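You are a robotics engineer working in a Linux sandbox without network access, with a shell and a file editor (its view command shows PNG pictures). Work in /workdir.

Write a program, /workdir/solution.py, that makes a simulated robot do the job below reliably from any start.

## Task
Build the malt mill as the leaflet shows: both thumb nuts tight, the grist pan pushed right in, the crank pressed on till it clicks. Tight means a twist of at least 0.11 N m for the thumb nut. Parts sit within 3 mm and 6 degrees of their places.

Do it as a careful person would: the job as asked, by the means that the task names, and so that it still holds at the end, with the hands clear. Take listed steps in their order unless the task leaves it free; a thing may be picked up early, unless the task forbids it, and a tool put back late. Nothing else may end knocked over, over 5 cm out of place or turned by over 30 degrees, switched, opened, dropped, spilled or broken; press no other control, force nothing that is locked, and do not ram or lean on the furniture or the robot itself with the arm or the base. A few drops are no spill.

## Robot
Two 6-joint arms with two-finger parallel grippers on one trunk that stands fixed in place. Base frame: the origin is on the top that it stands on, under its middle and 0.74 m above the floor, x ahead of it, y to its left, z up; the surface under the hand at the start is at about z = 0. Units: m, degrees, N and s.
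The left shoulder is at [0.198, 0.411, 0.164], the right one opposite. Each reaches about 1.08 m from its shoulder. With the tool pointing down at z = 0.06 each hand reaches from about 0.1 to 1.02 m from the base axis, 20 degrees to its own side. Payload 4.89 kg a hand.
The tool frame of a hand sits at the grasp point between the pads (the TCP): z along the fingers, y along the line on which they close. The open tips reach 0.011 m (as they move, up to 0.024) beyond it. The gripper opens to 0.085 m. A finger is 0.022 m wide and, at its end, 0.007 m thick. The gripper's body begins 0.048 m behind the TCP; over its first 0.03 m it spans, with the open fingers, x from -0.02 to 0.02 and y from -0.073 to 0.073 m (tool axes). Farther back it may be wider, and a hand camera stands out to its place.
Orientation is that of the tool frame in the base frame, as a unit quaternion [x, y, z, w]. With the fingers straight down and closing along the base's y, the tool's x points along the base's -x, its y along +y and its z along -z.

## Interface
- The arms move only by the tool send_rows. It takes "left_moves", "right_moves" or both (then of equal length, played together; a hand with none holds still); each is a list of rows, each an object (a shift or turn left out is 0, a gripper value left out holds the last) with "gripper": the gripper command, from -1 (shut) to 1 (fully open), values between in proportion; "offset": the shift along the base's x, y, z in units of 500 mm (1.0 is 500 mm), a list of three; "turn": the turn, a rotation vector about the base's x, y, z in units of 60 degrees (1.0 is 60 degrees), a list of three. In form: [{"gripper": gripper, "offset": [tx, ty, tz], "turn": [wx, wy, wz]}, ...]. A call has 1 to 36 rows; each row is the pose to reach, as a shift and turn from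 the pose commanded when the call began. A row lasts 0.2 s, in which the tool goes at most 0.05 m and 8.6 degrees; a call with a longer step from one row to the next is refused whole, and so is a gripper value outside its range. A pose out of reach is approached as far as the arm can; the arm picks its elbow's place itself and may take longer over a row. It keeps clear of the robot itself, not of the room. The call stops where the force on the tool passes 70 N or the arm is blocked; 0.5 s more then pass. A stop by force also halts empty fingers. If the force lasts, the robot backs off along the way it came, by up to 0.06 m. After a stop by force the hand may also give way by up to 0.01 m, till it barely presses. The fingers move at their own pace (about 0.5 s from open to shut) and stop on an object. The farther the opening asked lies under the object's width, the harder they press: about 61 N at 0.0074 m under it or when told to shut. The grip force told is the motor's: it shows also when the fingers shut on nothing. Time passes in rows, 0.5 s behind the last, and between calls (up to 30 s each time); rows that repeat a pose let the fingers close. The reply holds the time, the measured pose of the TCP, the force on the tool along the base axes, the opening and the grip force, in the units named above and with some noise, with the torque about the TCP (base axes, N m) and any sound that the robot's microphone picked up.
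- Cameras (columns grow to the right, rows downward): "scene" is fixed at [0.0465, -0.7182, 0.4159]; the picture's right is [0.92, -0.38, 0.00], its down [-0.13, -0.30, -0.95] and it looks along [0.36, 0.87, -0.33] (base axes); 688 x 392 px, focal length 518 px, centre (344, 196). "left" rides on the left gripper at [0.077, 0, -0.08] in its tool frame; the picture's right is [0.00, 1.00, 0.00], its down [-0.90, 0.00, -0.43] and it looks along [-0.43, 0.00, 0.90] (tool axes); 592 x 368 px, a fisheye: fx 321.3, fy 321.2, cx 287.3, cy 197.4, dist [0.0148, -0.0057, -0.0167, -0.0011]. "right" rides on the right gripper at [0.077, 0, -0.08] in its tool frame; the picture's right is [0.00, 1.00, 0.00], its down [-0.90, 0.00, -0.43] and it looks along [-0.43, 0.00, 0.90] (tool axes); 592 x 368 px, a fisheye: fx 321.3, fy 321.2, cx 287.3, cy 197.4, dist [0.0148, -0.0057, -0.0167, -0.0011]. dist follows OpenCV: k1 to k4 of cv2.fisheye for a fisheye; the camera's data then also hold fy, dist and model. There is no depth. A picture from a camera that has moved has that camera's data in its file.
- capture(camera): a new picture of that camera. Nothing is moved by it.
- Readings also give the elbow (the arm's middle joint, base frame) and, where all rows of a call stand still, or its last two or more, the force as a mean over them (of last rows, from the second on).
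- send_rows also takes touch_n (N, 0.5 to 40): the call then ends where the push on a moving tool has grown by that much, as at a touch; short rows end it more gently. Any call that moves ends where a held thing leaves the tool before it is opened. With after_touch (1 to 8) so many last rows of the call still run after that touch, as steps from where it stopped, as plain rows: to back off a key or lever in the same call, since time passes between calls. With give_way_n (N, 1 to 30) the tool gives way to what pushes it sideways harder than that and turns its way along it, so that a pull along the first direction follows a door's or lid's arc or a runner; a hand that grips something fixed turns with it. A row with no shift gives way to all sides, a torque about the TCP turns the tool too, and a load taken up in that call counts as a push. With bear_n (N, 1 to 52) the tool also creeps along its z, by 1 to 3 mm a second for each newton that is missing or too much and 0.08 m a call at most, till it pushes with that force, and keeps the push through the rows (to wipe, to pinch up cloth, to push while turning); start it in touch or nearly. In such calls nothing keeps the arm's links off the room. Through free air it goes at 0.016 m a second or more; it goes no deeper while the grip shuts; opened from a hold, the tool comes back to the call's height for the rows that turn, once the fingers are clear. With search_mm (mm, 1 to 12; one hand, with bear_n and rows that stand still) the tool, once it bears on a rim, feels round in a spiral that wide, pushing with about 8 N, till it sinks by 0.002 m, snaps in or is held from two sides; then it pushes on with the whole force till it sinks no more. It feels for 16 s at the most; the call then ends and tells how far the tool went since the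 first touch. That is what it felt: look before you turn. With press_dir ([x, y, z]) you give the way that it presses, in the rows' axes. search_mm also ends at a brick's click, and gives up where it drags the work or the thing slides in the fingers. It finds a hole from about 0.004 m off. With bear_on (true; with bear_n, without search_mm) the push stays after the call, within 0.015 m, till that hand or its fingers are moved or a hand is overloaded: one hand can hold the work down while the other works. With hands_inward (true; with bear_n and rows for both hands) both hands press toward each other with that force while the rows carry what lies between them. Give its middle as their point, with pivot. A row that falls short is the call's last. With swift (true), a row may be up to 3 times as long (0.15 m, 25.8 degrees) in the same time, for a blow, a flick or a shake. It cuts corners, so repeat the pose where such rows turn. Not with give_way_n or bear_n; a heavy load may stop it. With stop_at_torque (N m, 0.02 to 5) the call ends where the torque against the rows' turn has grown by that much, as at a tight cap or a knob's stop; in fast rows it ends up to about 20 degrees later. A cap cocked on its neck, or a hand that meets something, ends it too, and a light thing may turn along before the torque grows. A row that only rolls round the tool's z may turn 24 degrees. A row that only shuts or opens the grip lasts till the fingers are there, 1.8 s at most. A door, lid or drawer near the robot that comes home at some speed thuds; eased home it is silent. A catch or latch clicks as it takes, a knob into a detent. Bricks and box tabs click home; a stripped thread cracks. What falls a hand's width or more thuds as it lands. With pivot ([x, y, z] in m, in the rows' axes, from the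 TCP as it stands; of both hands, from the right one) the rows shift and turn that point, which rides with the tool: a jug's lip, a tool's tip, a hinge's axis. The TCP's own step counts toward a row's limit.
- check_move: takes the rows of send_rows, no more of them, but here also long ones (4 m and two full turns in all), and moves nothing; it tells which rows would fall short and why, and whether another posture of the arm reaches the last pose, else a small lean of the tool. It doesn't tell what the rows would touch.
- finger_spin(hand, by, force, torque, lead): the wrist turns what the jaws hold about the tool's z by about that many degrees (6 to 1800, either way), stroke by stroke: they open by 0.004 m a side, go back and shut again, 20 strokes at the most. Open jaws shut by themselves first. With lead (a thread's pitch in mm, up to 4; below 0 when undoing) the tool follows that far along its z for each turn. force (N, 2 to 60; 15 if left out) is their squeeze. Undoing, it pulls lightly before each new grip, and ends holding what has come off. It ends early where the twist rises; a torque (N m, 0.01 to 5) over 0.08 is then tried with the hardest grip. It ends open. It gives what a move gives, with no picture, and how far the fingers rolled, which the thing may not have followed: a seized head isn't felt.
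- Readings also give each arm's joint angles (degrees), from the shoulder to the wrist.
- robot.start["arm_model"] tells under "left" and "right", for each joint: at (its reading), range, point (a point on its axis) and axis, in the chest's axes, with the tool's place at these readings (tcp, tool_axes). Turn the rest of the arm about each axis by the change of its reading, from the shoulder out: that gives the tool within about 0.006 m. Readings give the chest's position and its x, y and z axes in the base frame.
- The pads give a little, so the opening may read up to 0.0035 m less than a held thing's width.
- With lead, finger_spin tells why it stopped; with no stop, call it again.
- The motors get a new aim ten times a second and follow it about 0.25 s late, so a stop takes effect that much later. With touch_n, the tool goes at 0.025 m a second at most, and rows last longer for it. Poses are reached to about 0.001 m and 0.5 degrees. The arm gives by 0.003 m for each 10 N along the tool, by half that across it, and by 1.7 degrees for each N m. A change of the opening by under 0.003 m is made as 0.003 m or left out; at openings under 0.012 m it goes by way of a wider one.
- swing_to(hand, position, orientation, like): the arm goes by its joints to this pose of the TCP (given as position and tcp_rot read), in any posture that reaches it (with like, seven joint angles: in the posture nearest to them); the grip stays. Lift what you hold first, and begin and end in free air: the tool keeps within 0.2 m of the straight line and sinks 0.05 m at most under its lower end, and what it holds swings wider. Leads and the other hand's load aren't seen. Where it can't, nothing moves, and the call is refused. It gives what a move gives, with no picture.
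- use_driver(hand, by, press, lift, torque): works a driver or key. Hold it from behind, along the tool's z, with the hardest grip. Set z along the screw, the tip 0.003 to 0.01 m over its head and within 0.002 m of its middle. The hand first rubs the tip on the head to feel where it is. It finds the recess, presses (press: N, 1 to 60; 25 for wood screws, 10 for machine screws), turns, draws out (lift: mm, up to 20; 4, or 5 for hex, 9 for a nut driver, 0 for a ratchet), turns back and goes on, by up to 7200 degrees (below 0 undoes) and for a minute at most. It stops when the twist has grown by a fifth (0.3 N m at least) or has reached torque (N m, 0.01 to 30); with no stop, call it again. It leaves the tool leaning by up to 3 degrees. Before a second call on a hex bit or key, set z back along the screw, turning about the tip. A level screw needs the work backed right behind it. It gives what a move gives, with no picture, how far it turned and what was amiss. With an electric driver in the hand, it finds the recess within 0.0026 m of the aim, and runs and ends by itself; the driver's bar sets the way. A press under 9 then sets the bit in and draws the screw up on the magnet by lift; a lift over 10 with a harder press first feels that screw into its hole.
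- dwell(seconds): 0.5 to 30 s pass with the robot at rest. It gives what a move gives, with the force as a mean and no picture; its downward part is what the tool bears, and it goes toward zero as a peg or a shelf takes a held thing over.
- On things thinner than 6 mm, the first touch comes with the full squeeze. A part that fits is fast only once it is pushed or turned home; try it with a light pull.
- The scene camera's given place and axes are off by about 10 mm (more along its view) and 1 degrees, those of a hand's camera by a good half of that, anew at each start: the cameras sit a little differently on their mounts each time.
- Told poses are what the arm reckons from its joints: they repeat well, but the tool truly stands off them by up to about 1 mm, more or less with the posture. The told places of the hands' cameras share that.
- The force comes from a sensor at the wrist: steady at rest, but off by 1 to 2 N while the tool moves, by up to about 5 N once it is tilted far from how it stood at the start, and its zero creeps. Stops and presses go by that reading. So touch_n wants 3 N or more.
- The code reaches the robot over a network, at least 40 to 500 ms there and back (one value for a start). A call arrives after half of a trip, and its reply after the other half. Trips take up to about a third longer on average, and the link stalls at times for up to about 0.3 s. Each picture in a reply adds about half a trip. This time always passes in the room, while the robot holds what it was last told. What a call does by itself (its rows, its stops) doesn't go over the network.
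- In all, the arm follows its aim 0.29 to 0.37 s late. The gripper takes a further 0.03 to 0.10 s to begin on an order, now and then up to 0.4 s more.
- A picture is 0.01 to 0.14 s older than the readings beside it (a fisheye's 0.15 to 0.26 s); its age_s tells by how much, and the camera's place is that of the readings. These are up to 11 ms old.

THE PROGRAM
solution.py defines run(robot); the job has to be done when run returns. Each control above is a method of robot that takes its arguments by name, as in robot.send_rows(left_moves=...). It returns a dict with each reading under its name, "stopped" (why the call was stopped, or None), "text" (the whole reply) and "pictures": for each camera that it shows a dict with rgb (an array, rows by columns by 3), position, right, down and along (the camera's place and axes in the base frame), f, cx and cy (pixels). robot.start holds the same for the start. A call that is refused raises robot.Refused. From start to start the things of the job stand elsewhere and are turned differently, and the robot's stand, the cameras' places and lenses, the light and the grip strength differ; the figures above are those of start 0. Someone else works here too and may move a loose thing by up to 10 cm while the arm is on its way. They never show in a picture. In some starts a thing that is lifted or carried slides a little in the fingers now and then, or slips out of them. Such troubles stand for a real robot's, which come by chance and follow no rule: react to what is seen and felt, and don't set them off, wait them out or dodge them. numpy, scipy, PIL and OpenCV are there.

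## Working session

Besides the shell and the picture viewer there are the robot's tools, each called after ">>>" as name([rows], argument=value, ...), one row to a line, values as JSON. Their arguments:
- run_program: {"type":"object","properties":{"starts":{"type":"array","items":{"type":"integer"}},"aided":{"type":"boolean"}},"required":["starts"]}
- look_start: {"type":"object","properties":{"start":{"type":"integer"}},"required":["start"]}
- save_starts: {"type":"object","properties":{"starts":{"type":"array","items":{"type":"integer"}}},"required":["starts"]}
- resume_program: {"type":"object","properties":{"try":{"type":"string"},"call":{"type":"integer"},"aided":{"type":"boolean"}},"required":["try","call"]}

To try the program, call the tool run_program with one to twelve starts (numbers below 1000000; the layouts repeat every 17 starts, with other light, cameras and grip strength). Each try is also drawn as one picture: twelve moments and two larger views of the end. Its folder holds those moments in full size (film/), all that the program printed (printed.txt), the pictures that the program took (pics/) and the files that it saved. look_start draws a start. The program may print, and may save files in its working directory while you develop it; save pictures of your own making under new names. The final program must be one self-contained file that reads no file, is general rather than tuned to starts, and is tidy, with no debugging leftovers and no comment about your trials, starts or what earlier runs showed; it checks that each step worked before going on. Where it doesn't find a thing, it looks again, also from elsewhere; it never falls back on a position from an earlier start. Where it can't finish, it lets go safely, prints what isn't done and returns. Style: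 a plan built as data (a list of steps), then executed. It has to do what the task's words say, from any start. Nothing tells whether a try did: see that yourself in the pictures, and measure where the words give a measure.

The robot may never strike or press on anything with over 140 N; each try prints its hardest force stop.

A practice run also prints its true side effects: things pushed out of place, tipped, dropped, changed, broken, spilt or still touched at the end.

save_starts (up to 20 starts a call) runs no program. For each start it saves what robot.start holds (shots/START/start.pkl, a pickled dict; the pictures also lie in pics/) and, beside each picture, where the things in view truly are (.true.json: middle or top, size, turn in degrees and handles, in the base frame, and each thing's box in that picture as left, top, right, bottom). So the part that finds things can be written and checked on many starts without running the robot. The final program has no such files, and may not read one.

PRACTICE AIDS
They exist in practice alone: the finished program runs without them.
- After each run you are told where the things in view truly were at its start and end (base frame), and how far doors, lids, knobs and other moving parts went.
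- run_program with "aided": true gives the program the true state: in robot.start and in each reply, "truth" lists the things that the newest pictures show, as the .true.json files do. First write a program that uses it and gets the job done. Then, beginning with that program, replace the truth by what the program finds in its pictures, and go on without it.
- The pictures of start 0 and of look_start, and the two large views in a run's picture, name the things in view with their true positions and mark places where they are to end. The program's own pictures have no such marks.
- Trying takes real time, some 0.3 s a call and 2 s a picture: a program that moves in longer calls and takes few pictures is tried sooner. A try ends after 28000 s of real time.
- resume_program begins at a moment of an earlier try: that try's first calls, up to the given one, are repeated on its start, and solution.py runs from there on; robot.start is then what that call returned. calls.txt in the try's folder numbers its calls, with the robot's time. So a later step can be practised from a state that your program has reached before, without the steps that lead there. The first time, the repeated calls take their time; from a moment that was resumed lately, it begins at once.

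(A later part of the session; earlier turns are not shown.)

```bash
cd /workdir && cat src/d_vision.py src/e_arm.py
```

```text
# ---------------------------------------------------------------- seeing

BLURS, DIRECTIONS = (2.0, 0.8), 8


class View:
    """A picture of a hand camera. Its mount holds the camera's calibration, shared by all its views."""

    def __init__(self, picture, mount):
        self.image = cv2.GaussianBlur(np.asarray(picture["rgb"], np.float32), (0, 0), 0.6)
        self.told = shift(picture["position"])
        axes = np.c_[picture["right"], picture["down"], picture["along"]]
        self.told[:3, :3] = Rotation.from_matrix(axes).as_matrix()
        self.focal = np.array([picture["f"], picture.get("fy", picture["f"])])
        self.centre = np.array([picture["cx"], picture["cy"]])
        self.dist = picture.get("dist", np.zeros(4))
        self.mount = mount
        self.blockers = []
        self.robot_depth = np.full(self.image.shape[:2], np.inf, np.float32)

    @property
    def pose(self):
        return self.told @ self.mount.error

    def project(self, points):
        p = apply(inv(self.pose), points)
        r = np.hypot(p[..., 0], p[..., 1]) + 1e-12
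        angle = np.arctan2(r, p[..., 2])
        square, k = np.minimum(angle * angle, 1.7), self.dist
        bent = angle * (1 + square * (k[0] + square * (k[1] + square * (k[2] + square * k[3]))))
        return p[..., :2] * (bent / r)[..., None] * self.focal + self.centre

    @property
    def eye(self):
        return self.pose[:3, 3]

    @property
    def tool(self):
        return self.told @ inv(self.mount.told)

    def cover(self, spheres):
        """Notes where parts of the robot, given as spheres, stand in the picture."""
        sight = spheres[:, :3] - self.eye
        distance = np.linalg.norm(sight, axis=1)
        angle = np.arange(12)[:, None] * np.pi / 6
        for k in np.argsort(-distance):
            if sight[k] @ self.pose[:3, 2] > 0.2 * distance[k] and distance[k] > 1.3 * spheres[k, 3]:
                a = unit(np.cross(sight[k], self.pose[:3, 0]))
                b = unit(np.cross(sight[k], a))
                rim = self.project(spheres[k, :3] + 1.1 * spheres[k, 3] * (np.cos(angle) * a + np.sin(angle) * b))
                cv2.fillConvexPoly(self.robot_depth, rim.round().astype(np.int32), float(distance[k]))

    def shows(self, points):
        height, width = self.image.shape[:2]
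        u, v = np.moveaxis(self.project(points), -1, 0)
        depth = self.robot_depth[np.clip(v, 0, height - 1).astype(int), np.clip(u, 0, width - 1).astype(int)]
        return ((u > 4) & (u < width - 5) & (v > 4) & (v < height - 5)
                & (np.hypot(u - self.centre[0], v - self.centre[1]) < self.focal[0])
                & (np.linalg.norm(points - self.eye, axis=-1) < depth))

    @cached_property
    def ridges(self):
        """Maps (blur x direction x rows x columns, 0 to 255) of how clearly an edge of that direction passes."""
        gx, gy = (cv2.Scharr(self.image, -1, *order, scale=1 / 32) for order in ((1, 0), (0, 1)))
        xx, xy, yy = (cv2.GaussianBlur((a * b).sum(2), (0, 0), 0.6) for a, b in ((gx, gx), (gx, gy), (gy, gy)))
        level = np.linalg.norm(self.image, axis=2) + 60
        maps = np.zeros((len(BLURS), DIRECTIONS, *level.shape), np.uint8)
        for k in range(DIRECTIONS):
            c, s = np.cos(k * np.pi / DIRECTIONS), np.sin(k * np.pi / DIRECTIONS)
            across = np.maximum(c * c * xx + 2 * c * s * xy + s * s * yy, 0)
            contrast = (np.maximum(np.sqrt(across) - np.sqrt(np.maximum(xx + yy - across, 0)), 0) / level) ** 2
            ridge = (contrast / (cv2.dilate(contrast.astype(np.float32), np.ones((3, 3))) + 0.03 ** 2)).astype(np.float32)
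            for b, blur in enumerate(BLURS):
                wide = cv2.GaussianBlur(ridge, (0, 0), blur) * (0.8 + 0.3 * blur)
                maps[b, k] = np.minimum(255, 255 * wide)
        return maps

    def colours(self, pixels):
        pixels = pixels.astype(np.float32)
        return cv2.remap(self.image, pixels[..., 0], pixels[..., 1], cv2.INTER_CUBIC,
                         borderMode=cv2.BORDER_REPLICATE)


@dataclass
class Mount:
    """A hand camera's told place on the tool, and how it truly sits against that."""
    told: np.ndarray
    error: np.ndarray = field(default_factory=lambda: np.eye(4))


class Outline:
    """The points on a body's edges that a view should show, and how they move in its picture."""

    def __init__(self, body, view, others=(), most=None):
        eye = view.eye
        index = body.shape.seen_from(body.local(eye), most)
        points = body.world(body.shape.points[index])
        keep = view.shows(points)
        for other, margin in itertools.chain(view.blockers, ((other, 0.2 * MM) for other in others)):
            keep[keep] = ~other.hides(points[keep], eye, margin)
        self.view, self.index, self.points = view, index[keep], points[keep]
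        self.pixels = view.project(self.points)
        self.slope = (view.project(self.points[:, None] + 1e-5 * np.eye(3)) - self.pixels[:, None]) / 1e-5
        along = np.einsum("ikj,ik->ij", self.slope, body.shape.along[self.index] @ body.pose[:3, :3].T)
        density = np.linalg.norm(self.slope, axis=(1, 2)) / np.sqrt(2)
        self.weight = body.shape.weight[self.index] * np.minimum(1, np.linalg.norm(along, axis=1) / density)
        self.along = unit(along)
        self.across = self.along[:, ::-1] * [1, -1]
        self.direction = (np.arctan2(*self.across.T[::-1]) * DIRECTIONS / np.pi).round().astype(int) % DIRECTIONS
        self.origin = body.pose[:3, 3]

    def flow(self, twists):
        """Pixel motions (points x twists x 2) for twists of the body, see play()."""
        motion = (twists[:, :3] + np.cross(twists[:, 3:6], self.points[:, None])
                  + twists[:, 6:] * (self.points - self.origin)[:, None])
        return motion @ self.slope

    def score(self, moves, blur):
        """How much edge lies under the points after each set of moves (sets x points x 2)."""
        maps = self.view.ridges[blur]
        u, v = np.moveaxis(self.pixels + 0.5 + moves, -1, 0).astype(np.int32)
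        return maps[self.direction, v.clip(0, maps.shape[1] - 1), u.clip(0, maps.shape[2] - 1)] @ self.weight / 255

    def nearest(self, reach):
        """For each point, how far across it the likeliest edge lies (pixels) and how clear that is."""
        if not len(self.index):
            return np.zeros(0), np.zeros(0)
        steps = np.arange(-np.ceil(reach) - 1.5, np.ceil(reach) + 1.51, 0.5)
        line = self.pixels[:, None] + self.across[:, None] * steps[:, None]
        a, b, c = (self.view.colours(line + side * self.along[:, None]) for side in (-1.0, 0.0, 1.0))
        mean = (a + b + c) / 3
        rise = np.linalg.norm(mean[:, 2:] - mean[:, :-2], axis=2)
        askew = np.linalg.norm(a - c, axis=2)[:, 2:-2] / 2
        contrast = np.maximum(0, rise[:, 1:-1] - askew) / (np.linalg.norm(mean[:, 2:-2], axis=2) + 60)
        offsets = steps[2:-2]
        peak = (rise[:, 1:-1] >= rise[:, :-2]) & (rise[:, 1:-1] > rise[:, 2:]) & (abs(offsets) <= reach + 0.3)
        clear = peak * contrast ** 2 / (contrast ** 2 + 0.04 ** 2)
        best = (clear * np.exp(-(offsets / reach) ** 2)).argmax(1)
        row = np.arange(len(best))
        a, b, c = (rise[row, best + k] for k in range(3))
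        fine = np.clip(0.5 * (a - c) / np.minimum(a - 2 * b + c, -1e-6), -0.5, 0.5)
        return offsets[best] + fine * 0.5, clear[row, best]


def trust(offset, clear, reach):
    return clear / (1 + (offset / (0.4 * reach)) ** 2) ** 2


def play(frame, shifts=(0, 0, 0), turns=(0, 0, 0), growth=0.0):
    """Twists (velocity at the base's origin, spin, growth) that span how far a body may lie off its pose:
    shifts (mm) along and turns (degrees) about the axes of a frame."""
    axes = frame[:3, :3].T
    spins = axes * np.radians(turns)[:, None]
    twists = np.r_[np.c_[axes * np.array(shifts)[:, None] * MM, np.zeros((3, 4))],
                   np.c_[np.cross(frame[:3, 3], spins), spins, np.zeros(3)], [[0, 0, 0, 0, 0, 0, growth]]]
    return twists[twists.any(1)]


def twisted(body, twist):
    middle = body.middle
    pose = shift(middle + twist[:3] + np.cross(twist[3:6], middle)) @ turn(twist[3:6], np.degrees(1)) @ shift(-middle)
    return replace(body, pose=pose @ body.pose, scale=body.scale * (1 + twist[6]))


def search(body, views, twists, others=(), count=1500):
    """The pose within the play at which most of the body's edges lie on edges in the views."""
    outlines = [outline for outline in (Outline(body, view, others, 500) for view in views) if len(outline.index) > 5]
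    if not outlines:
        return body
    flows = [outline.flow(twists) for outline in outlines]
    pixel = 1 / np.maximum(1, np.sqrt(np.concatenate([(flow ** 2).sum(2) for flow in flows]).mean(0)))
    random = np.random.default_rng(0)
    tries = random.uniform(-1, 1, (count, len(twists)))
    for blur, jitter, size in ((0, 1.2, 600), (0, 0.8, 600), (1, 0.5, 300), (1, 0.25, 150), (1, 0, 0)):
        scores = sum(outline.score(np.tensordot(tries, flow, (1, 1)), blur) for outline, flow in zip(outlines, flows))
        best = tries[np.argsort(-scores * (1 - 0.02 * (tries ** 2).mean(1)))[:max(1, size // 10)]]
        tries = np.r_[best, np.repeat(best, 9, 0) + random.normal(0, jitter, (9 * len(best), len(twists))) * pixel]
        tries = tries.clip(-1.1, 1.1)
    return twisted(body, best[0] @ twists)


def refine(body, views, twists, others=(), reaches=(2.5, 2, 1.5, 1.5)):
    """The pose nearby at which the body's edges lie best on those in the views."""
    gone = np.zeros(len(twists))
    for reach in reaches:
        normal, push = np.eye(len(twists)), -gone
        for view in views:
            outline = Outline(body, view, others)
            offset, clear = outline.nearest(reach)
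            weight = trust(offset, clear, reach) * outline.weight
            effect = np.einsum("ikj,ij->ik", outline.flow(twists), outline.across)
            normal, push = normal + effect.T @ (effect * weight[:, None]), push + effect.T @ (weight * offset)
        step = np.linalg.solve(normal, push)
        body, gone = twisted(body, step @ twists), gone + step
    return body


def support(body, views, others=()):
    """The share (0 to 1) of the body's edges that the views bear out."""
    found, total = 0.0, 10.0
    for view in views:
        outline = Outline(body, view, others)
        found, total = found + trust(*outline.nearest(2), 2) @ outline.weight, total + outline.weight.sum()
    return found / total


def fit(body, views, twists, others=()):
    return refine(search(body, views, twists, others), views, twists, others)


def calibrate(body, views):
    """Fits the pose and scale of an upright body, and with them the mount of the camera that took the views."""
    mount = views[0].mount
    rough = play(shift(body.middle), (12, 12, 0), (0, 0, 3), 0.06)
    guides = [fit(search(body, [view], rough, count=6000), [view], play(shift(body.middle), (2, 2, 5), (1.5, 1.5, 1.5)))
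              for view in views]
    marks = [view.project(guide.world(body.shape.points)) for view, guide in zip(views, guides)]
    sureness = [support(guide, [view]) ** 2 for view, guide in zip(views, guides)]
    for step, reach in enumerate((30, 10, 5, 3, 2.5, 2, 1.5, 1.5, 1.5)):
        twists = play(shift(body.middle), (10, 10, 10), (0, 0, 3), 0.03)
        normal, push = np.eye(11), np.zeros(11)
        for view, mark, sure in zip(views, marks, sureness):
            outline = Outline(body, view)
            if step < 4:
                offset, clear = ((mark[outline.index] - outline.pixels) * outline.across).sum(1), sure
            else:
                offset, clear = outline.nearest(reach)
            weight = trust(offset, clear, reach) * outline.weight
            flow = np.concatenate([outline.flow(twists), -outline.flow(play(view.pose, (5, 5, 5), (1, 1, 1)))], 1)
            effect = np.einsum("ikj,ij->ik", flow, outline.across)
            normal, push = normal + effect.T @ (effect * weight[:, None]), push + effect.T @ (weight * offset)
        change = np.linalg.solve(normal, push)
        body = twisted(body, change[:5] @ twists)
        mount.error = mount.error @ nudge(np.eye(4), np.r_[5 * MM * change[5:8], np.radians(change[8:11])])
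    return body


# ---------------------------------------------------------------- the arms

UPPER_ARM, FOREARM, WRIST_SIDE, WRIST_OUT, WRIST_DOWN = 0.425, 0.392, 0.134, 0.1, 0.242
CAMERA = shift(0.0766, 0, -0.080) @ turn(Z, 90) @ turn(X, -25.5)
OPEN = 0.085


def tip_reach(gap):
    """How far the finger tips stand beyond the TCP at an opening."""
    return np.sqrt(0.0575 ** 2 - (gap / 2 - 0.0057) ** 2) - 0.033


def beads(a, b, radius, count):
    return np.c_[np.linspace(a, b, count), np.full(count, radius)]


def hand_spheres(gap):
    """Spheres (x, y, z, radius) that fill the gripper and its camera, in the tool frame."""
    y, tip = gap / 2, tip_reach(gap)
    knuckle = np.array([0.055 + 0.08 * gap, -0.064 - 0.27 * gap])
    side = [beads((x, y + 0.0038, tip - 0.003), (x, y + 0.0038, tip - 0.034), 0.0038, 6) for x in (-0.0078, 0, 0.0078)]
    for x in (-1, 1):
        side += [beads((0.004 * x, y + 0.009, tip - 0.030), (0.004 * x, y + 0.024, tip - 0.051), 0.008, 3),
                 beads((0.012 * x, y + 0.008, tip - 0.045), (0.012 * x, 0.014, -0.075), 0.008, 4),
                 beads((0.004 * x, y + 0.026, tip - 0.053), (0.004 * x, *knuckle), 0.009, 4)]
    side = np.vstack(side)
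    return np.vstack([side, side * [1, -1, 1, 1], beads((0, -0.025, -0.090), (0, 0.025, -0.090), 0.026, 3),
                      beads((0, 0, -0.112), (0, 0, -0.145), 0.042, 2),
                      beads((0.082, -0.005, -0.090), (0.082, 0.005, -0.090), 0.021, 2),
                      beads((0.070, 0, -0.110), (0.045, 0, -0.125), 0.016, 2),
                      beads((-0.043, 0, -0.085), (-0.043, 0, -0.105), 0.020, 2)])


class Arm:
    """Kinematics of one arm. Joint vectors hold its six moving joints, in degrees."""

    def __init__(self, hand, start):
        model = start["arm_model"][hand]
        self.base = np.add(model["point"][0], start["chest position"])
        self.side = np.sign(model["axis"][0][2])
        self.limits = np.delete(np.array(model["range"]), 2, 0) + np.outer([6, 6, 4, 4, 6, 13], [1, -1])

    def chain(self, joints):
        q = np.radians(np.atleast_2d(joints))
        bearing, pitch = self.side * q[:, 0], q[:, 1] + q[:, 2] - q[:, 3]
        out = np.c_[np.cos(bearing), np.sin(bearing), 0 * bearing]
        aside = self.side * np.cross(Z, out)

        def leaning(angle):
            return out * np.sin(angle)[:, None] + Z * np.cos(angle)[:, None]

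        elbow = self.base + UPPER_ARM * leaning(q[:, 1])
        wrist = elbow + FOREARM * leaning(q[:, 1] + q[:, 2])
        centre = wrist + WRIST_SIDE * aside + WRIST_OUT * leaning(pitch + np.pi / 2)
        axes = (Rotation.from_euler("ZYX", np.c_[bearing, pitch, self.side * (np.pi / 2 - q[:, 4])])
                * Rotation.from_euler("z", -self.side * q[:, 5:])).as_matrix() @ DOWN[:3, :3]
        tool = np.tile(np.eye(4), (len(q), 1, 1))
        tool[:, :3, :3], tool[:, :3, 3] = axes, centre + WRIST_DOWN * axes[:, :, 2]
        return aside, elbow, wrist, centre, tool

    def tool(self, joints):
        return self.chain(joints)[-1]

    def solve(self, poses):
        """Joints for tool poses, elbow up and wrist outward; NaN where a pose is out of reach."""
        poses = np.reshape(poses, (-1, 4, 4))
        along = poses[:, :3, 2]
        centre = poses[:, :3, 3] - WRIST_DOWN * along - self.base
        with np.errstate(invalid="ignore"):
            bearing = (np.arctan2(centre[:, 1], centre[:, 0])
                       - np.arcsin(self.side * WRIST_SIDE / np.hypot(centre[:, 0], centre[:, 1])))
            out = np.c_[np.cos(bearing), np.sin(bearing), 0 * bearing]
            left = np.cross(Z, out)
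            roll = np.arcsin((along * left).sum(1))
            pitch = np.arctan2(-(along * out).sum(1), -along[:, 2])
            r = (centre * out).sum(1) - WRIST_OUT * np.cos(pitch)
            h = centre[:, 2] + WRIST_OUT * np.sin(pitch)
            bend = np.arccos((r * r + h * h - UPPER_ARM ** 2 - FOREARM ** 2) / (2 * UPPER_ARM * FOREARM))
            lift = np.arctan2(r, h) - np.arctan2(FOREARM * np.sin(bend), UPPER_ARM + FOREARM * np.cos(bend))
            ahead = out * np.cos(pitch)[:, None] - Z * np.sin(pitch)[:, None]
            spin = np.arctan2(-(poses[:, :3, 1] * ahead).sum(1), -(poses[:, :3, 0] * ahead).sum(1))
            q = np.degrees(np.c_[self.side * bearing, lift, bend, lift + bend - pitch,
                                 np.pi / 2 - self.side * roll, -self.side * spin])
            q[:, 0] = wrap(q[:, 0])
            good = ((q > self.limits[:, 0]) & (q < self.limits[:, 1])).all(1) & (abs(q[:, 4] - 90) < 72) & (q[:, 2] > 12)
        q[~good] = np.nan
        return q

    def spheres(self, joints):
        """Centres (postures x spheres x 3) and radii of spheres that fill the links, and the tool poses."""
        aside, elbow, wrist, centre, tool = self.chain(joints)
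        base = np.broadcast_to(self.base, elbow.shape)
        down = tool[:, :3, 2]
        links = [(base - 0.13 * Z, base + 0.005 * Z, 0.066, 4),
                 (base + 0.06 * aside, base + 0.155 * aside, 0.068, 3),
                 (base + 0.138 * aside, elbow + 0.138 * aside, 0.056, 10),
                 (elbow + 0.15 * aside, elbow + 0.02 * aside, 0.066, 3),
                 (elbow + 0.007 * aside, wrist + 0.007 * aside, 0.047, 10),
                 (wrist - 0.015 * aside, wrist + WRIST_SIDE * aside, 0.047, 5),
                 (1.2 * (wrist + WRIST_SIDE * aside) - 0.2 * centre, centre, 0.047, 4),
                 (centre - 0.02 * down, centre + 0.08 * down, 0.047, 4)]
        centres = np.concatenate([np.linspace(a, b, n, axis=1) for a, b, _, n in links], 1)
        return centres, np.concatenate([np.full(n, r) for _, _, r, n in links]), tool


def finger_pads(gap):
    tip, y = tip_reach(gap) / MM, gap / 2 / MM
    return Shape(mirrored([box((-11, 11), (y, y + 7.5), (tip - 38, tip))], 1), step=20)
```

```bash
cd /workdir && cat src/f_grasps.py src/g_rig.py src/i_job.py
```

```text
# ---------------------------------------------------------------- ways to hold the parts

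@dataclass(frozen=True)
class Grasp:
    """The tool's pose in a part's frame, the width held there and how second-rate the hold is."""
    tool: np.ndarray
    width: float
    cost: float


@dataclass(frozen=True)
class Handle:
    """Two opposite faces of a part, in millimetres. The fingers may come at them from any of the angles,
    counted about the closing axis from the usual approach, and go past the centre by any of the depths."""
    centre: tuple
    closing: np.ndarray
    width: float
    depths: tuple
    angles: tuple = tuple(np.arange(-180, 180, 22.5))
    approach: np.ndarray = field(default_factory=lambda: -Z)
    cost: float = 0.0

    def grasps(self, scale):
        width = self.width * scale * MM
        for angle, (rank, depth), side in itertools.product(self.angles, enumerate(self.depths), (1, -1)):
            z = apply(turn(self.closing, angle), self.approach)
            tool = shift(np.array(self.centre) * scale * MM + z * (depth * MM - tip_reach(width)))
            tool[:3, :3] = np.c_[np.cross(side * self.closing, z), side * self.closing, z]
            yield Grasp(tool, width, self.cost + 0.5 * rank)


HANDLES = {
    "bearing": [Handle((0, 0, 21), X, 15.4, (7, 2, -2)), Handle((0, 0, 16), Y, 19.4, (6, 1, -2), cost=1)],
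    "idle roller": [Handle((0, 0, 0), Y, 29.2, (4.5,), (0, -20, 20, -40, 40))],
    "drive roller": [Handle((1.5, 0, 0), Y, 29.2, (3.5,), (0, -20, 20, -40, 40))],
    "keeper bar": [Handle((0, 0, 15), X, 15.6, (1.5, -2, -5)), Handle((0, 0, 15), Y, 54, (3, -2), cost=1)],
    "thumb nut": [Handle((0, 0, 8), Y, 20.8, (5, 1, -2))],
    "crank": [Handle((17.2, 0, -26), X, 5.1, (7, 4), (-90, -110, 90, 110))],
    "hopper": [Handle((43.4, 0, 90), X, 2.8, (10,), (0, -22.5, 22.5, -45, 45))],
    "pan": [Handle((0, -66, 24), X, 13.6, (3, 0), (0, 22.5, 45, 60))]}

HALF_TURN = [np.eye(4), turn(Z, 180)]
ROLLS = [turn(X, angle) for angle in (0, -14, 14, -28, 28)]
SYMMETRIES = {"bearing": HALF_TURN, "keeper bar": HALF_TURN, "hopper": HALF_TURN, "drive roller": ROLLS,
              "idle roller": [a @ b for a in HALF_TURN for b in ROLLS], "crank": [np.eye(4)], "pan": [np.eye(4)],
              "thumb nut": [turn(Z, angle) for angle in range(0, 360, 20)]}


# ---------------------------------------------------------------- moving the robot

TRAVEL_CLEARANCE = 0.02
PARKING = [(bearing, -15, 100, 85, 90, 0) for bearing in (-55, -100, -150, -10)]


def other(hand):
    return HANDS[1 - HANDS.index(hand)]


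def gripper_row(gap):
    return {} if gap is None else {"gripper": float(np.clip(2 * gap / OPEN - 1, -1, 1))}


class Rig:
    """The robot, what it knows to stand around it, and ways between postures that touch nothing."""

    def __init__(self, robot):
        self.robot, self.state = robot, dict(robot.start)
        self.arms = {hand: Arm(hand, robot.start) for hand in HANDS}
        self.mounts = {hand: Mount(CAMERA.copy()) for hand in HANDS}
        self.camera_offsets = {hand: [] for hand in HANDS}
        self.held = {hand: None for hand in HANDS}
        self.table = 0.0
        self.wall = shift(0.76, 0, 0)
        self.things = []
        self.mast = Body(mast_shape(), np.eye(4))
        plate = Shape([box((-101, 101), (-96, 96), (-20, 0))], step=50)
        self.plates = [Body(plate, shift(arm.base * [1, 1, 0])) for arm in self.arms.values()]
        self.scene_camera = np.r_[robot.start["pictures"]["scene"]["position"], 0.05]
        self.random = np.random.default_rng(0)

    def call(self, control, **arguments):
        try:
            reply = getattr(self.robot, control)(**arguments)
        except self.robot.Refused as refusal:
            raise Setback(f"{control} was refused: {refusal}")
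        if control not in ("capture", "check_move"):
            self.state.update(reply)
        return reply

    def tool(self, hand):
        pose = shift(self.state[f"{hand}_position"])
        pose[:3, :3] = Rotation.from_quat(self.state[f"{hand}_tcp_rot"]).as_matrix()
        return pose

    def joints(self, hand):
        return np.delete(self.state[f"{hand}_joint angles"], 2)

    def gap(self, hand):
        return float(np.clip(self.state[f"{hand}_finger_gap"], 0, OPEN))

    def force(self, hand):
        return np.array(self.state[f"{hand}_contact_force"])

    def robot_spheres(self, hand, joints=None):
        centres, radii, tool = self.arms[hand].spheres(self.joints(hand) if joints is None else joints)
        gripper = hand_spheres(self.gap(hand))
        return np.r_[np.c_[centres[0], radii], np.c_[apply(tool[0], gripper[:, :3]), gripper[:, 3]]]

    def clearance(self, hand, joints, gap=None, load=None, things=None, other_joints=None):
        """The least distance (0.05 at most) of the arm, and of a load given in the tool frame, from all else.

        The links are counted as thicker than they are. A posture of NaN has no clearance."""
        joints = np.atleast_2d(joints)
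        result = np.full(len(joints), -1.0)
        good = ~np.isnan(joints).any(1)
        if not good.any():
            return result
        links, link_radii, tools = self.arms[hand].spheres(joints[good])
        carried = hand_spheres(self.gap(hand) if gap is None else gap)
        if load is not None:
            outline = load.world(load.shape.points[::max(1, len(load.shape.points) // 90)])
            carried = np.r_[carried, np.c_[outline, np.zeros(len(outline))]]
        points = np.einsum("nij,kj->nki", tools[:, :3, :3], carried[:, :3]) + tools[:, None, :3, 3]
        centres = np.concatenate([links[:, 4:], points], 1)
        radii = np.broadcast_to(np.r_[link_radii[4:] + 0.003, carried[:, 3]], centres.shape[:2])
        gaps = np.minimum(centres[..., 2] - self.table, -apply(inv(self.wall), centres)[..., 0]) - radii
        for body in [self.mast, *self.plates, *(self.things if things is None else things)]:
            gaps = np.minimum(gaps, body.clearance(centres, radii))
        gaps[:, :4] += 0.015  # the shoulder only turns on the spot and needs less room
        least = np.minimum(gaps.min(1), 0.05)

        far = self.robot_spheres(other(hand), other_joints)
        far = np.r_[far[(far[:, 3] > 0.015) | (np.arange(len(far)) % 4 == 0)], [self.scene_camera]]
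        coarse = (radii[0] > 0.015) | (np.arange(radii.shape[1]) % 4 == 0)
        gaps = cdist(centres[:, coarse].reshape(-1, 3), far[:, :3]) - far[:, 3] - 0.008
        least = np.minimum(least, (gaps.min(1).reshape(len(least), -1) - radii[:, coarse]).min(1))
        outer = np.arange(radii.shape[1]) >= 26
        for own, limb in ((slice(0, 17), coarse & outer), (slice(17, 28), coarse & (np.arange(len(outer)) >= 39))):
            gaps = np.linalg.norm(centres[:, limb, None] - links[:, None, own], axis=3) - link_radii[own]
            least = np.minimum(least, (gaps.min(2) - radii[:, limb]).min(1) - 0.005)
        result[good] = least
        return result

    def route(self, hand, start, goal, **world):
        """Postures that lead from start to goal clear of everything, or None."""
        arm = self.arms[hand]
        ends = arm.tool([start, goal])
        slack = self.clearance(hand, [start, goal], **world) - 0.002

        def through(stops):
            if np.isnan(stops).any():
                return None
            way = np.vstack([np.linspace(a, b, int(abs(b - a).max() / 1.5) + 2) for a, b in zip(stops, stops[1:])])
            tools = arm.tool(way)
            need = np.minimum(TRAVEL_CLEARANCE, np.min(
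                [slack[k] + 0.15 * np.linalg.norm(tools[:, :3, 3] - ends[k, :3, 3], axis=1) for k in (0, 1)], 0))
            return way if all((self.clearance(hand, way[part], **world) >= need[part]).all()
                              for part in (slice(0, None, 8), slice(None))) else None

        def raised(joints, pose, height):
            return arm.solve(shift(0, 0, height - pose[2, 3]) @ pose)[0] if height > pose[2, 3] else joints

        near = np.linalg.norm(ends[0, :3, 3] - ends[1, :3, 3]) < 0.12
        for height in ([-1.0] if near else []) + [0.2, 0.26, 0.33, 0.42]:
            way = through([start, raised(start, ends[0], height), raised(goal, ends[1], height), goal])
            if way is not None:
                return way
        for attempt in range(150):
            stops = [start]
            for k in (0, 1):
                aside = shift(self.random.normal(0, 0.03, 3) * [1, 1, 0] + Z * self.random.uniform(0.02, 0.2))
                stops.append(arm.solve(aside @ ends[k])[0])
            if attempt % 3:
                lift, bend = self.random.uniform(-25, 15), self.random.uniform(70, 115)
                middle = (np.array(start) + goal) / 2
                stops.insert(2, np.array([middle[0] + self.random.normal(0, 20), lift, bend, lift + bend, 90, middle[5]]))
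            way = through(stops + [goal])
            if way is not None:
                return way
        return None

    def rows(self, hand, poses, gap=None):
        here = self.tool(hand)
        twists = [between(here, pose) for pose in poses]
        return [{"offset": (twist[:3] / 0.5).tolist(), "turn": (np.degrees(twist[3:]) / 60).tolist(), **gripper_row(gap)}
                for twist in twists]

    def send(self, hand, poses, gap=None, **options):
        return self.call("send_rows", **{f"{hand}_moves": self.rows(hand, poses, gap)}, **options)

    def follow(self, hand, poses, gap=None):
        """Moves through free air; anything that stops the hand is a setback.

        The arm ignores steps of under a millimetre and lags behind long ones, so the last row is made short."""
        poses = list(poses)
        before = poses[-2] if len(poses) > 1 else self.tool(hand)
        last = apart(before, poses[-1])[0]
        if last > 5 * MM:
            poses.insert(-1, nudge(poses[-1], between(poses[-1], before) * 2.8 * MM / last))
        while poses:
            here = self.tool(hand)
            count = 1
            while count < min(len(poses), 36) and apart(here, poses[count])[1] < 160:
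                count += 1
            batch, poses = poses[:count], poses[count:]
            reply = self.send(hand, batch, gap)
            distance, angle = apart(self.tool(hand), batch[-1])
            if reply["stopped"] or distance > 0.006 or angle > 3:
                raise Setback(f"the {hand} arm didn't get through: {reply['stopped'] or 'it fell short'}")

    def line(self, hand, pose, gap=None, step=0.02):
        self.follow(hand, straight(self.tool(hand), pose, step, 6), gap)

    def grip(self, hand, gap):
        self.call("send_rows", **{f"{hand}_moves": [gripper_row(gap)]})

    def travel(self, hand, goal, gap=None):
        """Goes to a posture, round whatever stands in the way."""
        start = self.joints(hand)
        if abs(start - goal).max() < 0.3:
            return
        way = self.route(hand, start, goal, gap=gap, load=self.held[hand])
        if way is None:
            raise Setback(f"no free way for the {hand} arm")
        tools = self.arms[hand].tool(way)
        pace = [max(distance / 0.04, angle / 7.5) for distance, angle in map(apart, tools, tools[1:])]
        pace = np.r_[0, np.cumsum(np.maximum(pace, abs(np.diff(way, axis=0)).max(1) / 12) + 1e-9)]
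        marks = np.linspace(0, pace[-1], int(pace[-1]) + 2)
        marks = np.sort(np.r_[marks[1:], 0.35 * marks[1], pace[-1] - 0.35 * marks[1]])
        self.follow(hand, self.arms[hand].tool(np.array([np.interp(marks, pace, q) for q in way.T]).T), gap)

    def capture(self, hand):
        picture = self.call("capture", camera=hand)["pictures"][hand]
        mount = self.mounts[hand]
        view = View(picture, mount)
        tool = view.told @ inv(CAMERA)
        self.camera_offsets[hand].append((view.told[:3, 3] - self.tool(hand)[:3, 3]) @ tool[:3, :3])
        mount.told[:3, 3] = np.median(self.camera_offsets[hand], 0)
        own = self.robot_spheres(hand)
        view.cover(np.r_[own[own[:, 3] > 0.005], self.robot_spheres(other(hand))])
        view.blockers = [(Body(finger_pads(self.gap(hand)), view.tool), 0.3 * MM), (self.mast, 0.0)]
        return view


# ---------------------------------------------------------------- the job

@dataclass(frozen=True)
class Step:
    """One part of the leaflet: where it sits in the frame (mm), from where it is brought in (mm from the
    seat), the method of the job that puts it home, and the turns about its origin that it may go in with."""
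    name: str
    kind: str
    seat: tuple
    entry: tuple
    action: str
    turns: tuple = None


PLAN = [
    Step("rear left bearing", "bearing", (-57.4, 15.1, 79), (0, 0, 14), "insert"),
    Step("rear right bearing", "bearing", (57.4, 15.1, 79), (0, 0, 14), "insert"),
    Step("front left bearing", "bearing", (-57.4, -15.1, 79), (0, 0, 14), "insert"),
    Step("front right bearing", "bearing", (57.4, -15.1, 79), (0, 0, 14), "insert"),
    Step("idle roller", "idle roller", (0, 15.1, 94.5), (0, 0, 28), "lay"),
    Step("drive roller", "drive roller", (0, -15.1, 94.5), (0, 0, 30), "lay", (turn(X, 28),)),
    Step("left keeper bar", "keeper bar", (-57.4, 0, 101.2), (0, 0, 21), "insert"),
    Step("right keeper bar", "keeper bar", (57.4, 0, 101.2), (0, 0, 21), "insert"),
    Step("left thumb nut", "thumb nut", (-57.4, 0, 121.3), (0, 0, 11), "screw"),
    Step("right thumb nut", "thumb nut", (57.4, 0, 121.3), (0, 0, 11), "screw"),
    Step("crank", "crank", (78.5, -15.1, 94.5), (19, 0, 0), "press", tuple(turn(X, a) for a in (70, 90, 110, -70, -90, -110))),
    Step("hopper", "hopper", (0, 0, 82.3), (0, 0, 30), "lay"),
    Step("grist pan", "pan", (0, 1.6, 17.5), (0, -112, 4), "slide"),
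]

APPROACH, HOVER = 0.05, 0.03


@dataclass
class Transfer:
    """A way to take a part and put it down: the hand, the grasp, and the part's pose before and after."""
    hand: str
    grasp: Grasp
    part: Body
    source: np.ndarray
    target: np.ndarray
    cost: float


def opening(width):
    return min(OPEN, width + 0.016)


def tilt(pose):
    return np.degrees(np.arccos(np.clip(-pose[..., 2, 2], -1, 1)))


class Job:
    def __init__(self, robot):
        self.rig = Rig(robot)
        self.frame = None
        self.loose, self.fixtures, self.mounted = [], [], {}

    # -------- what stands where

    def seat(self, step):
        return self.frame.pose @ shift(np.array(step.seat) * MM * self.frame.scale)

    def assembly(self):
        return [self.frame] + [Body(SHAPES[step.kind], self.frame.pose @ pose, self.frame.scale, step.kind)
                               for step, pose in ((step, self.mounted.get(step.name)) for step in PLAN) if pose is not None]

    def things(self, *without):
        return [body for body in self.assembly() + self.loose + self.fixtures if body not in without]

    def look(self, hand):
        return self.rig.capture(hand)

    def travel(self, hand, pose, gap=None):
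        self.rig.things = self.things()
        goal = self.rig.arms[hand].solve(pose)[0]
        if np.isnan(goal).any():
            raise Setback(f"the {hand} arm doesn't reach there")
        self.rig.travel(hand, goal, gap)

    def park(self, hand):
        self.rig.things = self.things()
        self.rig.travel(hand, np.array(PARKING[0], float))

    # -------- choosing how to take a part

    def room(self, hand, poses, gap, things):
        """What it costs to stand at each of the tool poses; infinite where the hand can't."""
        joints = self.rig.arms[hand].solve(poses)
        joints[tilt(poses) > 62] = np.nan
        free = self.rig.clearance(hand, joints, gap, things=things, other_joints=np.array(PARKING[0], float))
        cost = (tilt(poses) / 30) ** 2 + 0.002 / (np.maximum(free, 0) + 0.002) + (joints[:, 5] / 170) ** 8
        return np.where(free > 0, cost, np.inf)

    def ways(self, hand, grasp, poses, lead, gap, things):
        """The best of a part's poses for a grasp, which also has to get there by way of the lead."""
        tools = np.array([pose @ grasp.tool for pose in poses])
        cost = self.room(hand, tools, gap, things)
        good = np.flatnonzero(np.isfinite(cost))
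        if len(good):
            cost[good] += 0.3 * self.room(hand, np.array([lead(tool) for tool in tools[good]]), gap, things)
        return cost.min(), poses[cost.argmin()]

    def transfers(self, part, targets, entry):
        found, things = [], self.things(part)
        sources = [part.pose @ symmetry for symmetry in SYMMETRIES[part.kind]]
        for hand, handle in itertools.product(HANDS, HANDLES[part.kind]):
            for grasp in handle.grasps(part.scale):
                take, source = self.ways(hand, grasp, sources, lambda tool: tool @ shift(0, 0, -APPROACH),
                                         opening(grasp.width), things)
                if np.isfinite(take):
                    put, target = self.ways(hand, grasp, targets, lambda tool: shift(entry) @ tool,
                                            grasp.width + 0.004, things)
                    if np.isfinite(put):
                        found.append(Transfer(hand, grasp, part, source, target, grasp.cost + take + put))
        return sorted(found, key=lambda transfer: transfer.cost)

    def entry(self, step):
        return self.frame.pose[:3, :3] @ step.entry * MM * self.frame.scale

    def choose(self, step):
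        seat = shift(0, 0, 0.005 * (step.kind == "drive roller")) @ self.seat(step)
        targets = [seat @ way for way in step.turns or SYMMETRIES[step.kind]]
        options = [transfer for part in self.loose if part.kind == step.kind
                   for transfer in self.transfers(part, targets, self.entry(step) + HOVER * Z)[:1]]
        if not options:
            raise Setback("no grasp fits")
        return min(options, key=lambda transfer: transfer.cost)

    # -------- taking and carrying

    def take(self, transfer):
        rig, hand, part, grasp = self.rig, transfer.hand, transfer.part, transfer.grasp
        part.pose = transfer.source
        self.park(other(hand))
        self.travel(hand, part.pose @ grasp.tool @ shift(0, 0, -APPROACH), opening(grasp.width))
        view = self.look(hand)
        seen = fit(part, [view], play(shift(part.middle), (5, 5, 0), (0, 0, 0 if part.kind == "thumb nut" else 5)), self.things(part))
        note("seen", show(inv(part.pose) @ seen.pose), support(seen, [view]))
        part.pose = seen.pose
        goal = part.pose @ grasp.tool
        rig.line(hand, goal @ shift(0, 0, -0.03))
        rig.line(hand, goal, step=0.008)
        rig.grip(hand, 0)
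        view = self.look(hand)
        seen = refine(part, [view], play(shift(part.middle), (1, 1, 0), (0, 0, 2)), self.things(part))
        rig.held[hand] = seen.at(inv(view.tool) @ seen.pose)
        note("held", show(grasp.tool @ rig.held[hand].pose), support(seen, [view]), "gap", rig.gap(hand) * 1e3, grasp.width * 1e3)
        self.loose.remove(part)
        rig.line(hand, shift(0, 0, 0.04) @ rig.tool(hand), step=0.012)

    def measure(self, hand):
        """Fits the frame and the held part anew, in one picture."""
        rig = self.rig
        view = self.look(hand)
        held = rig.held[hand].at(view.tool @ rig.held[hand].pose)
        free = fit(held, [view], play(view.tool, (4, 0.3, 4), (0.5, 5, 0.5)))
        tight = refine(held, [view], play(view.tool, (0.3, 0.2, 0.3), (0.3, 0.5, 0.3)))
        note("in hand free", show(inv(held.pose) @ free.pose), support(free, [view]), "tight", show(inv(held.pose) @ tight.pose), support(tight, [view]))
        distance, angle = apart(held.pose, free.pose)
        held = free if distance > 4 * MM or angle > 3 else tight
        rig.held[hand] = held.at(inv(view.tool) @ held.pose)
        others = self.things(self.frame) + [held]
        seen = fit(self.frame, [view], play(shift(self.frame.middle), (3, 3, 0.2), (0, 0, 2)), others)
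        note("frame", show(inv(self.frame.pose) @ seen.pose), support(seen, [view], others))
        self.frame.pose = seen.pose

    def bring(self, step, transfer):
        """Carries the held part to the step's entry; gives the tool's pose with the part in its seat."""
        rig, hand = self.rig, transfer.hand
        way = shift(self.seat(step)[:3, 3]) @ turn(Z, 0)
        relative = inv(self.frame.pose) @ transfer.target
        relative[:3, 3] = np.array(step.seat) * MM * self.frame.scale

        def home():
            return self.frame.pose @ relative @ inv(rig.held[hand].pose)

        self.travel(hand, shift(self.entry(step) + HOVER * Z) @ home())
        self.measure(hand)
        rig.line(hand, shift(self.entry(step) + 0.006 * Z) @ home(), step=0.01)
        self.measure(hand)
        rig.line(hand, shift(self.entry(step)) @ home())
        return home(), relative

    def release(self, hand, width):
        rig = self.rig
        rig.grip(hand, width + 0.005)
        rig.held[hand] = None
        rig.line(hand, rig.tool(hand) @ shift(0, 0, -APPROACH), step=0.012)
```

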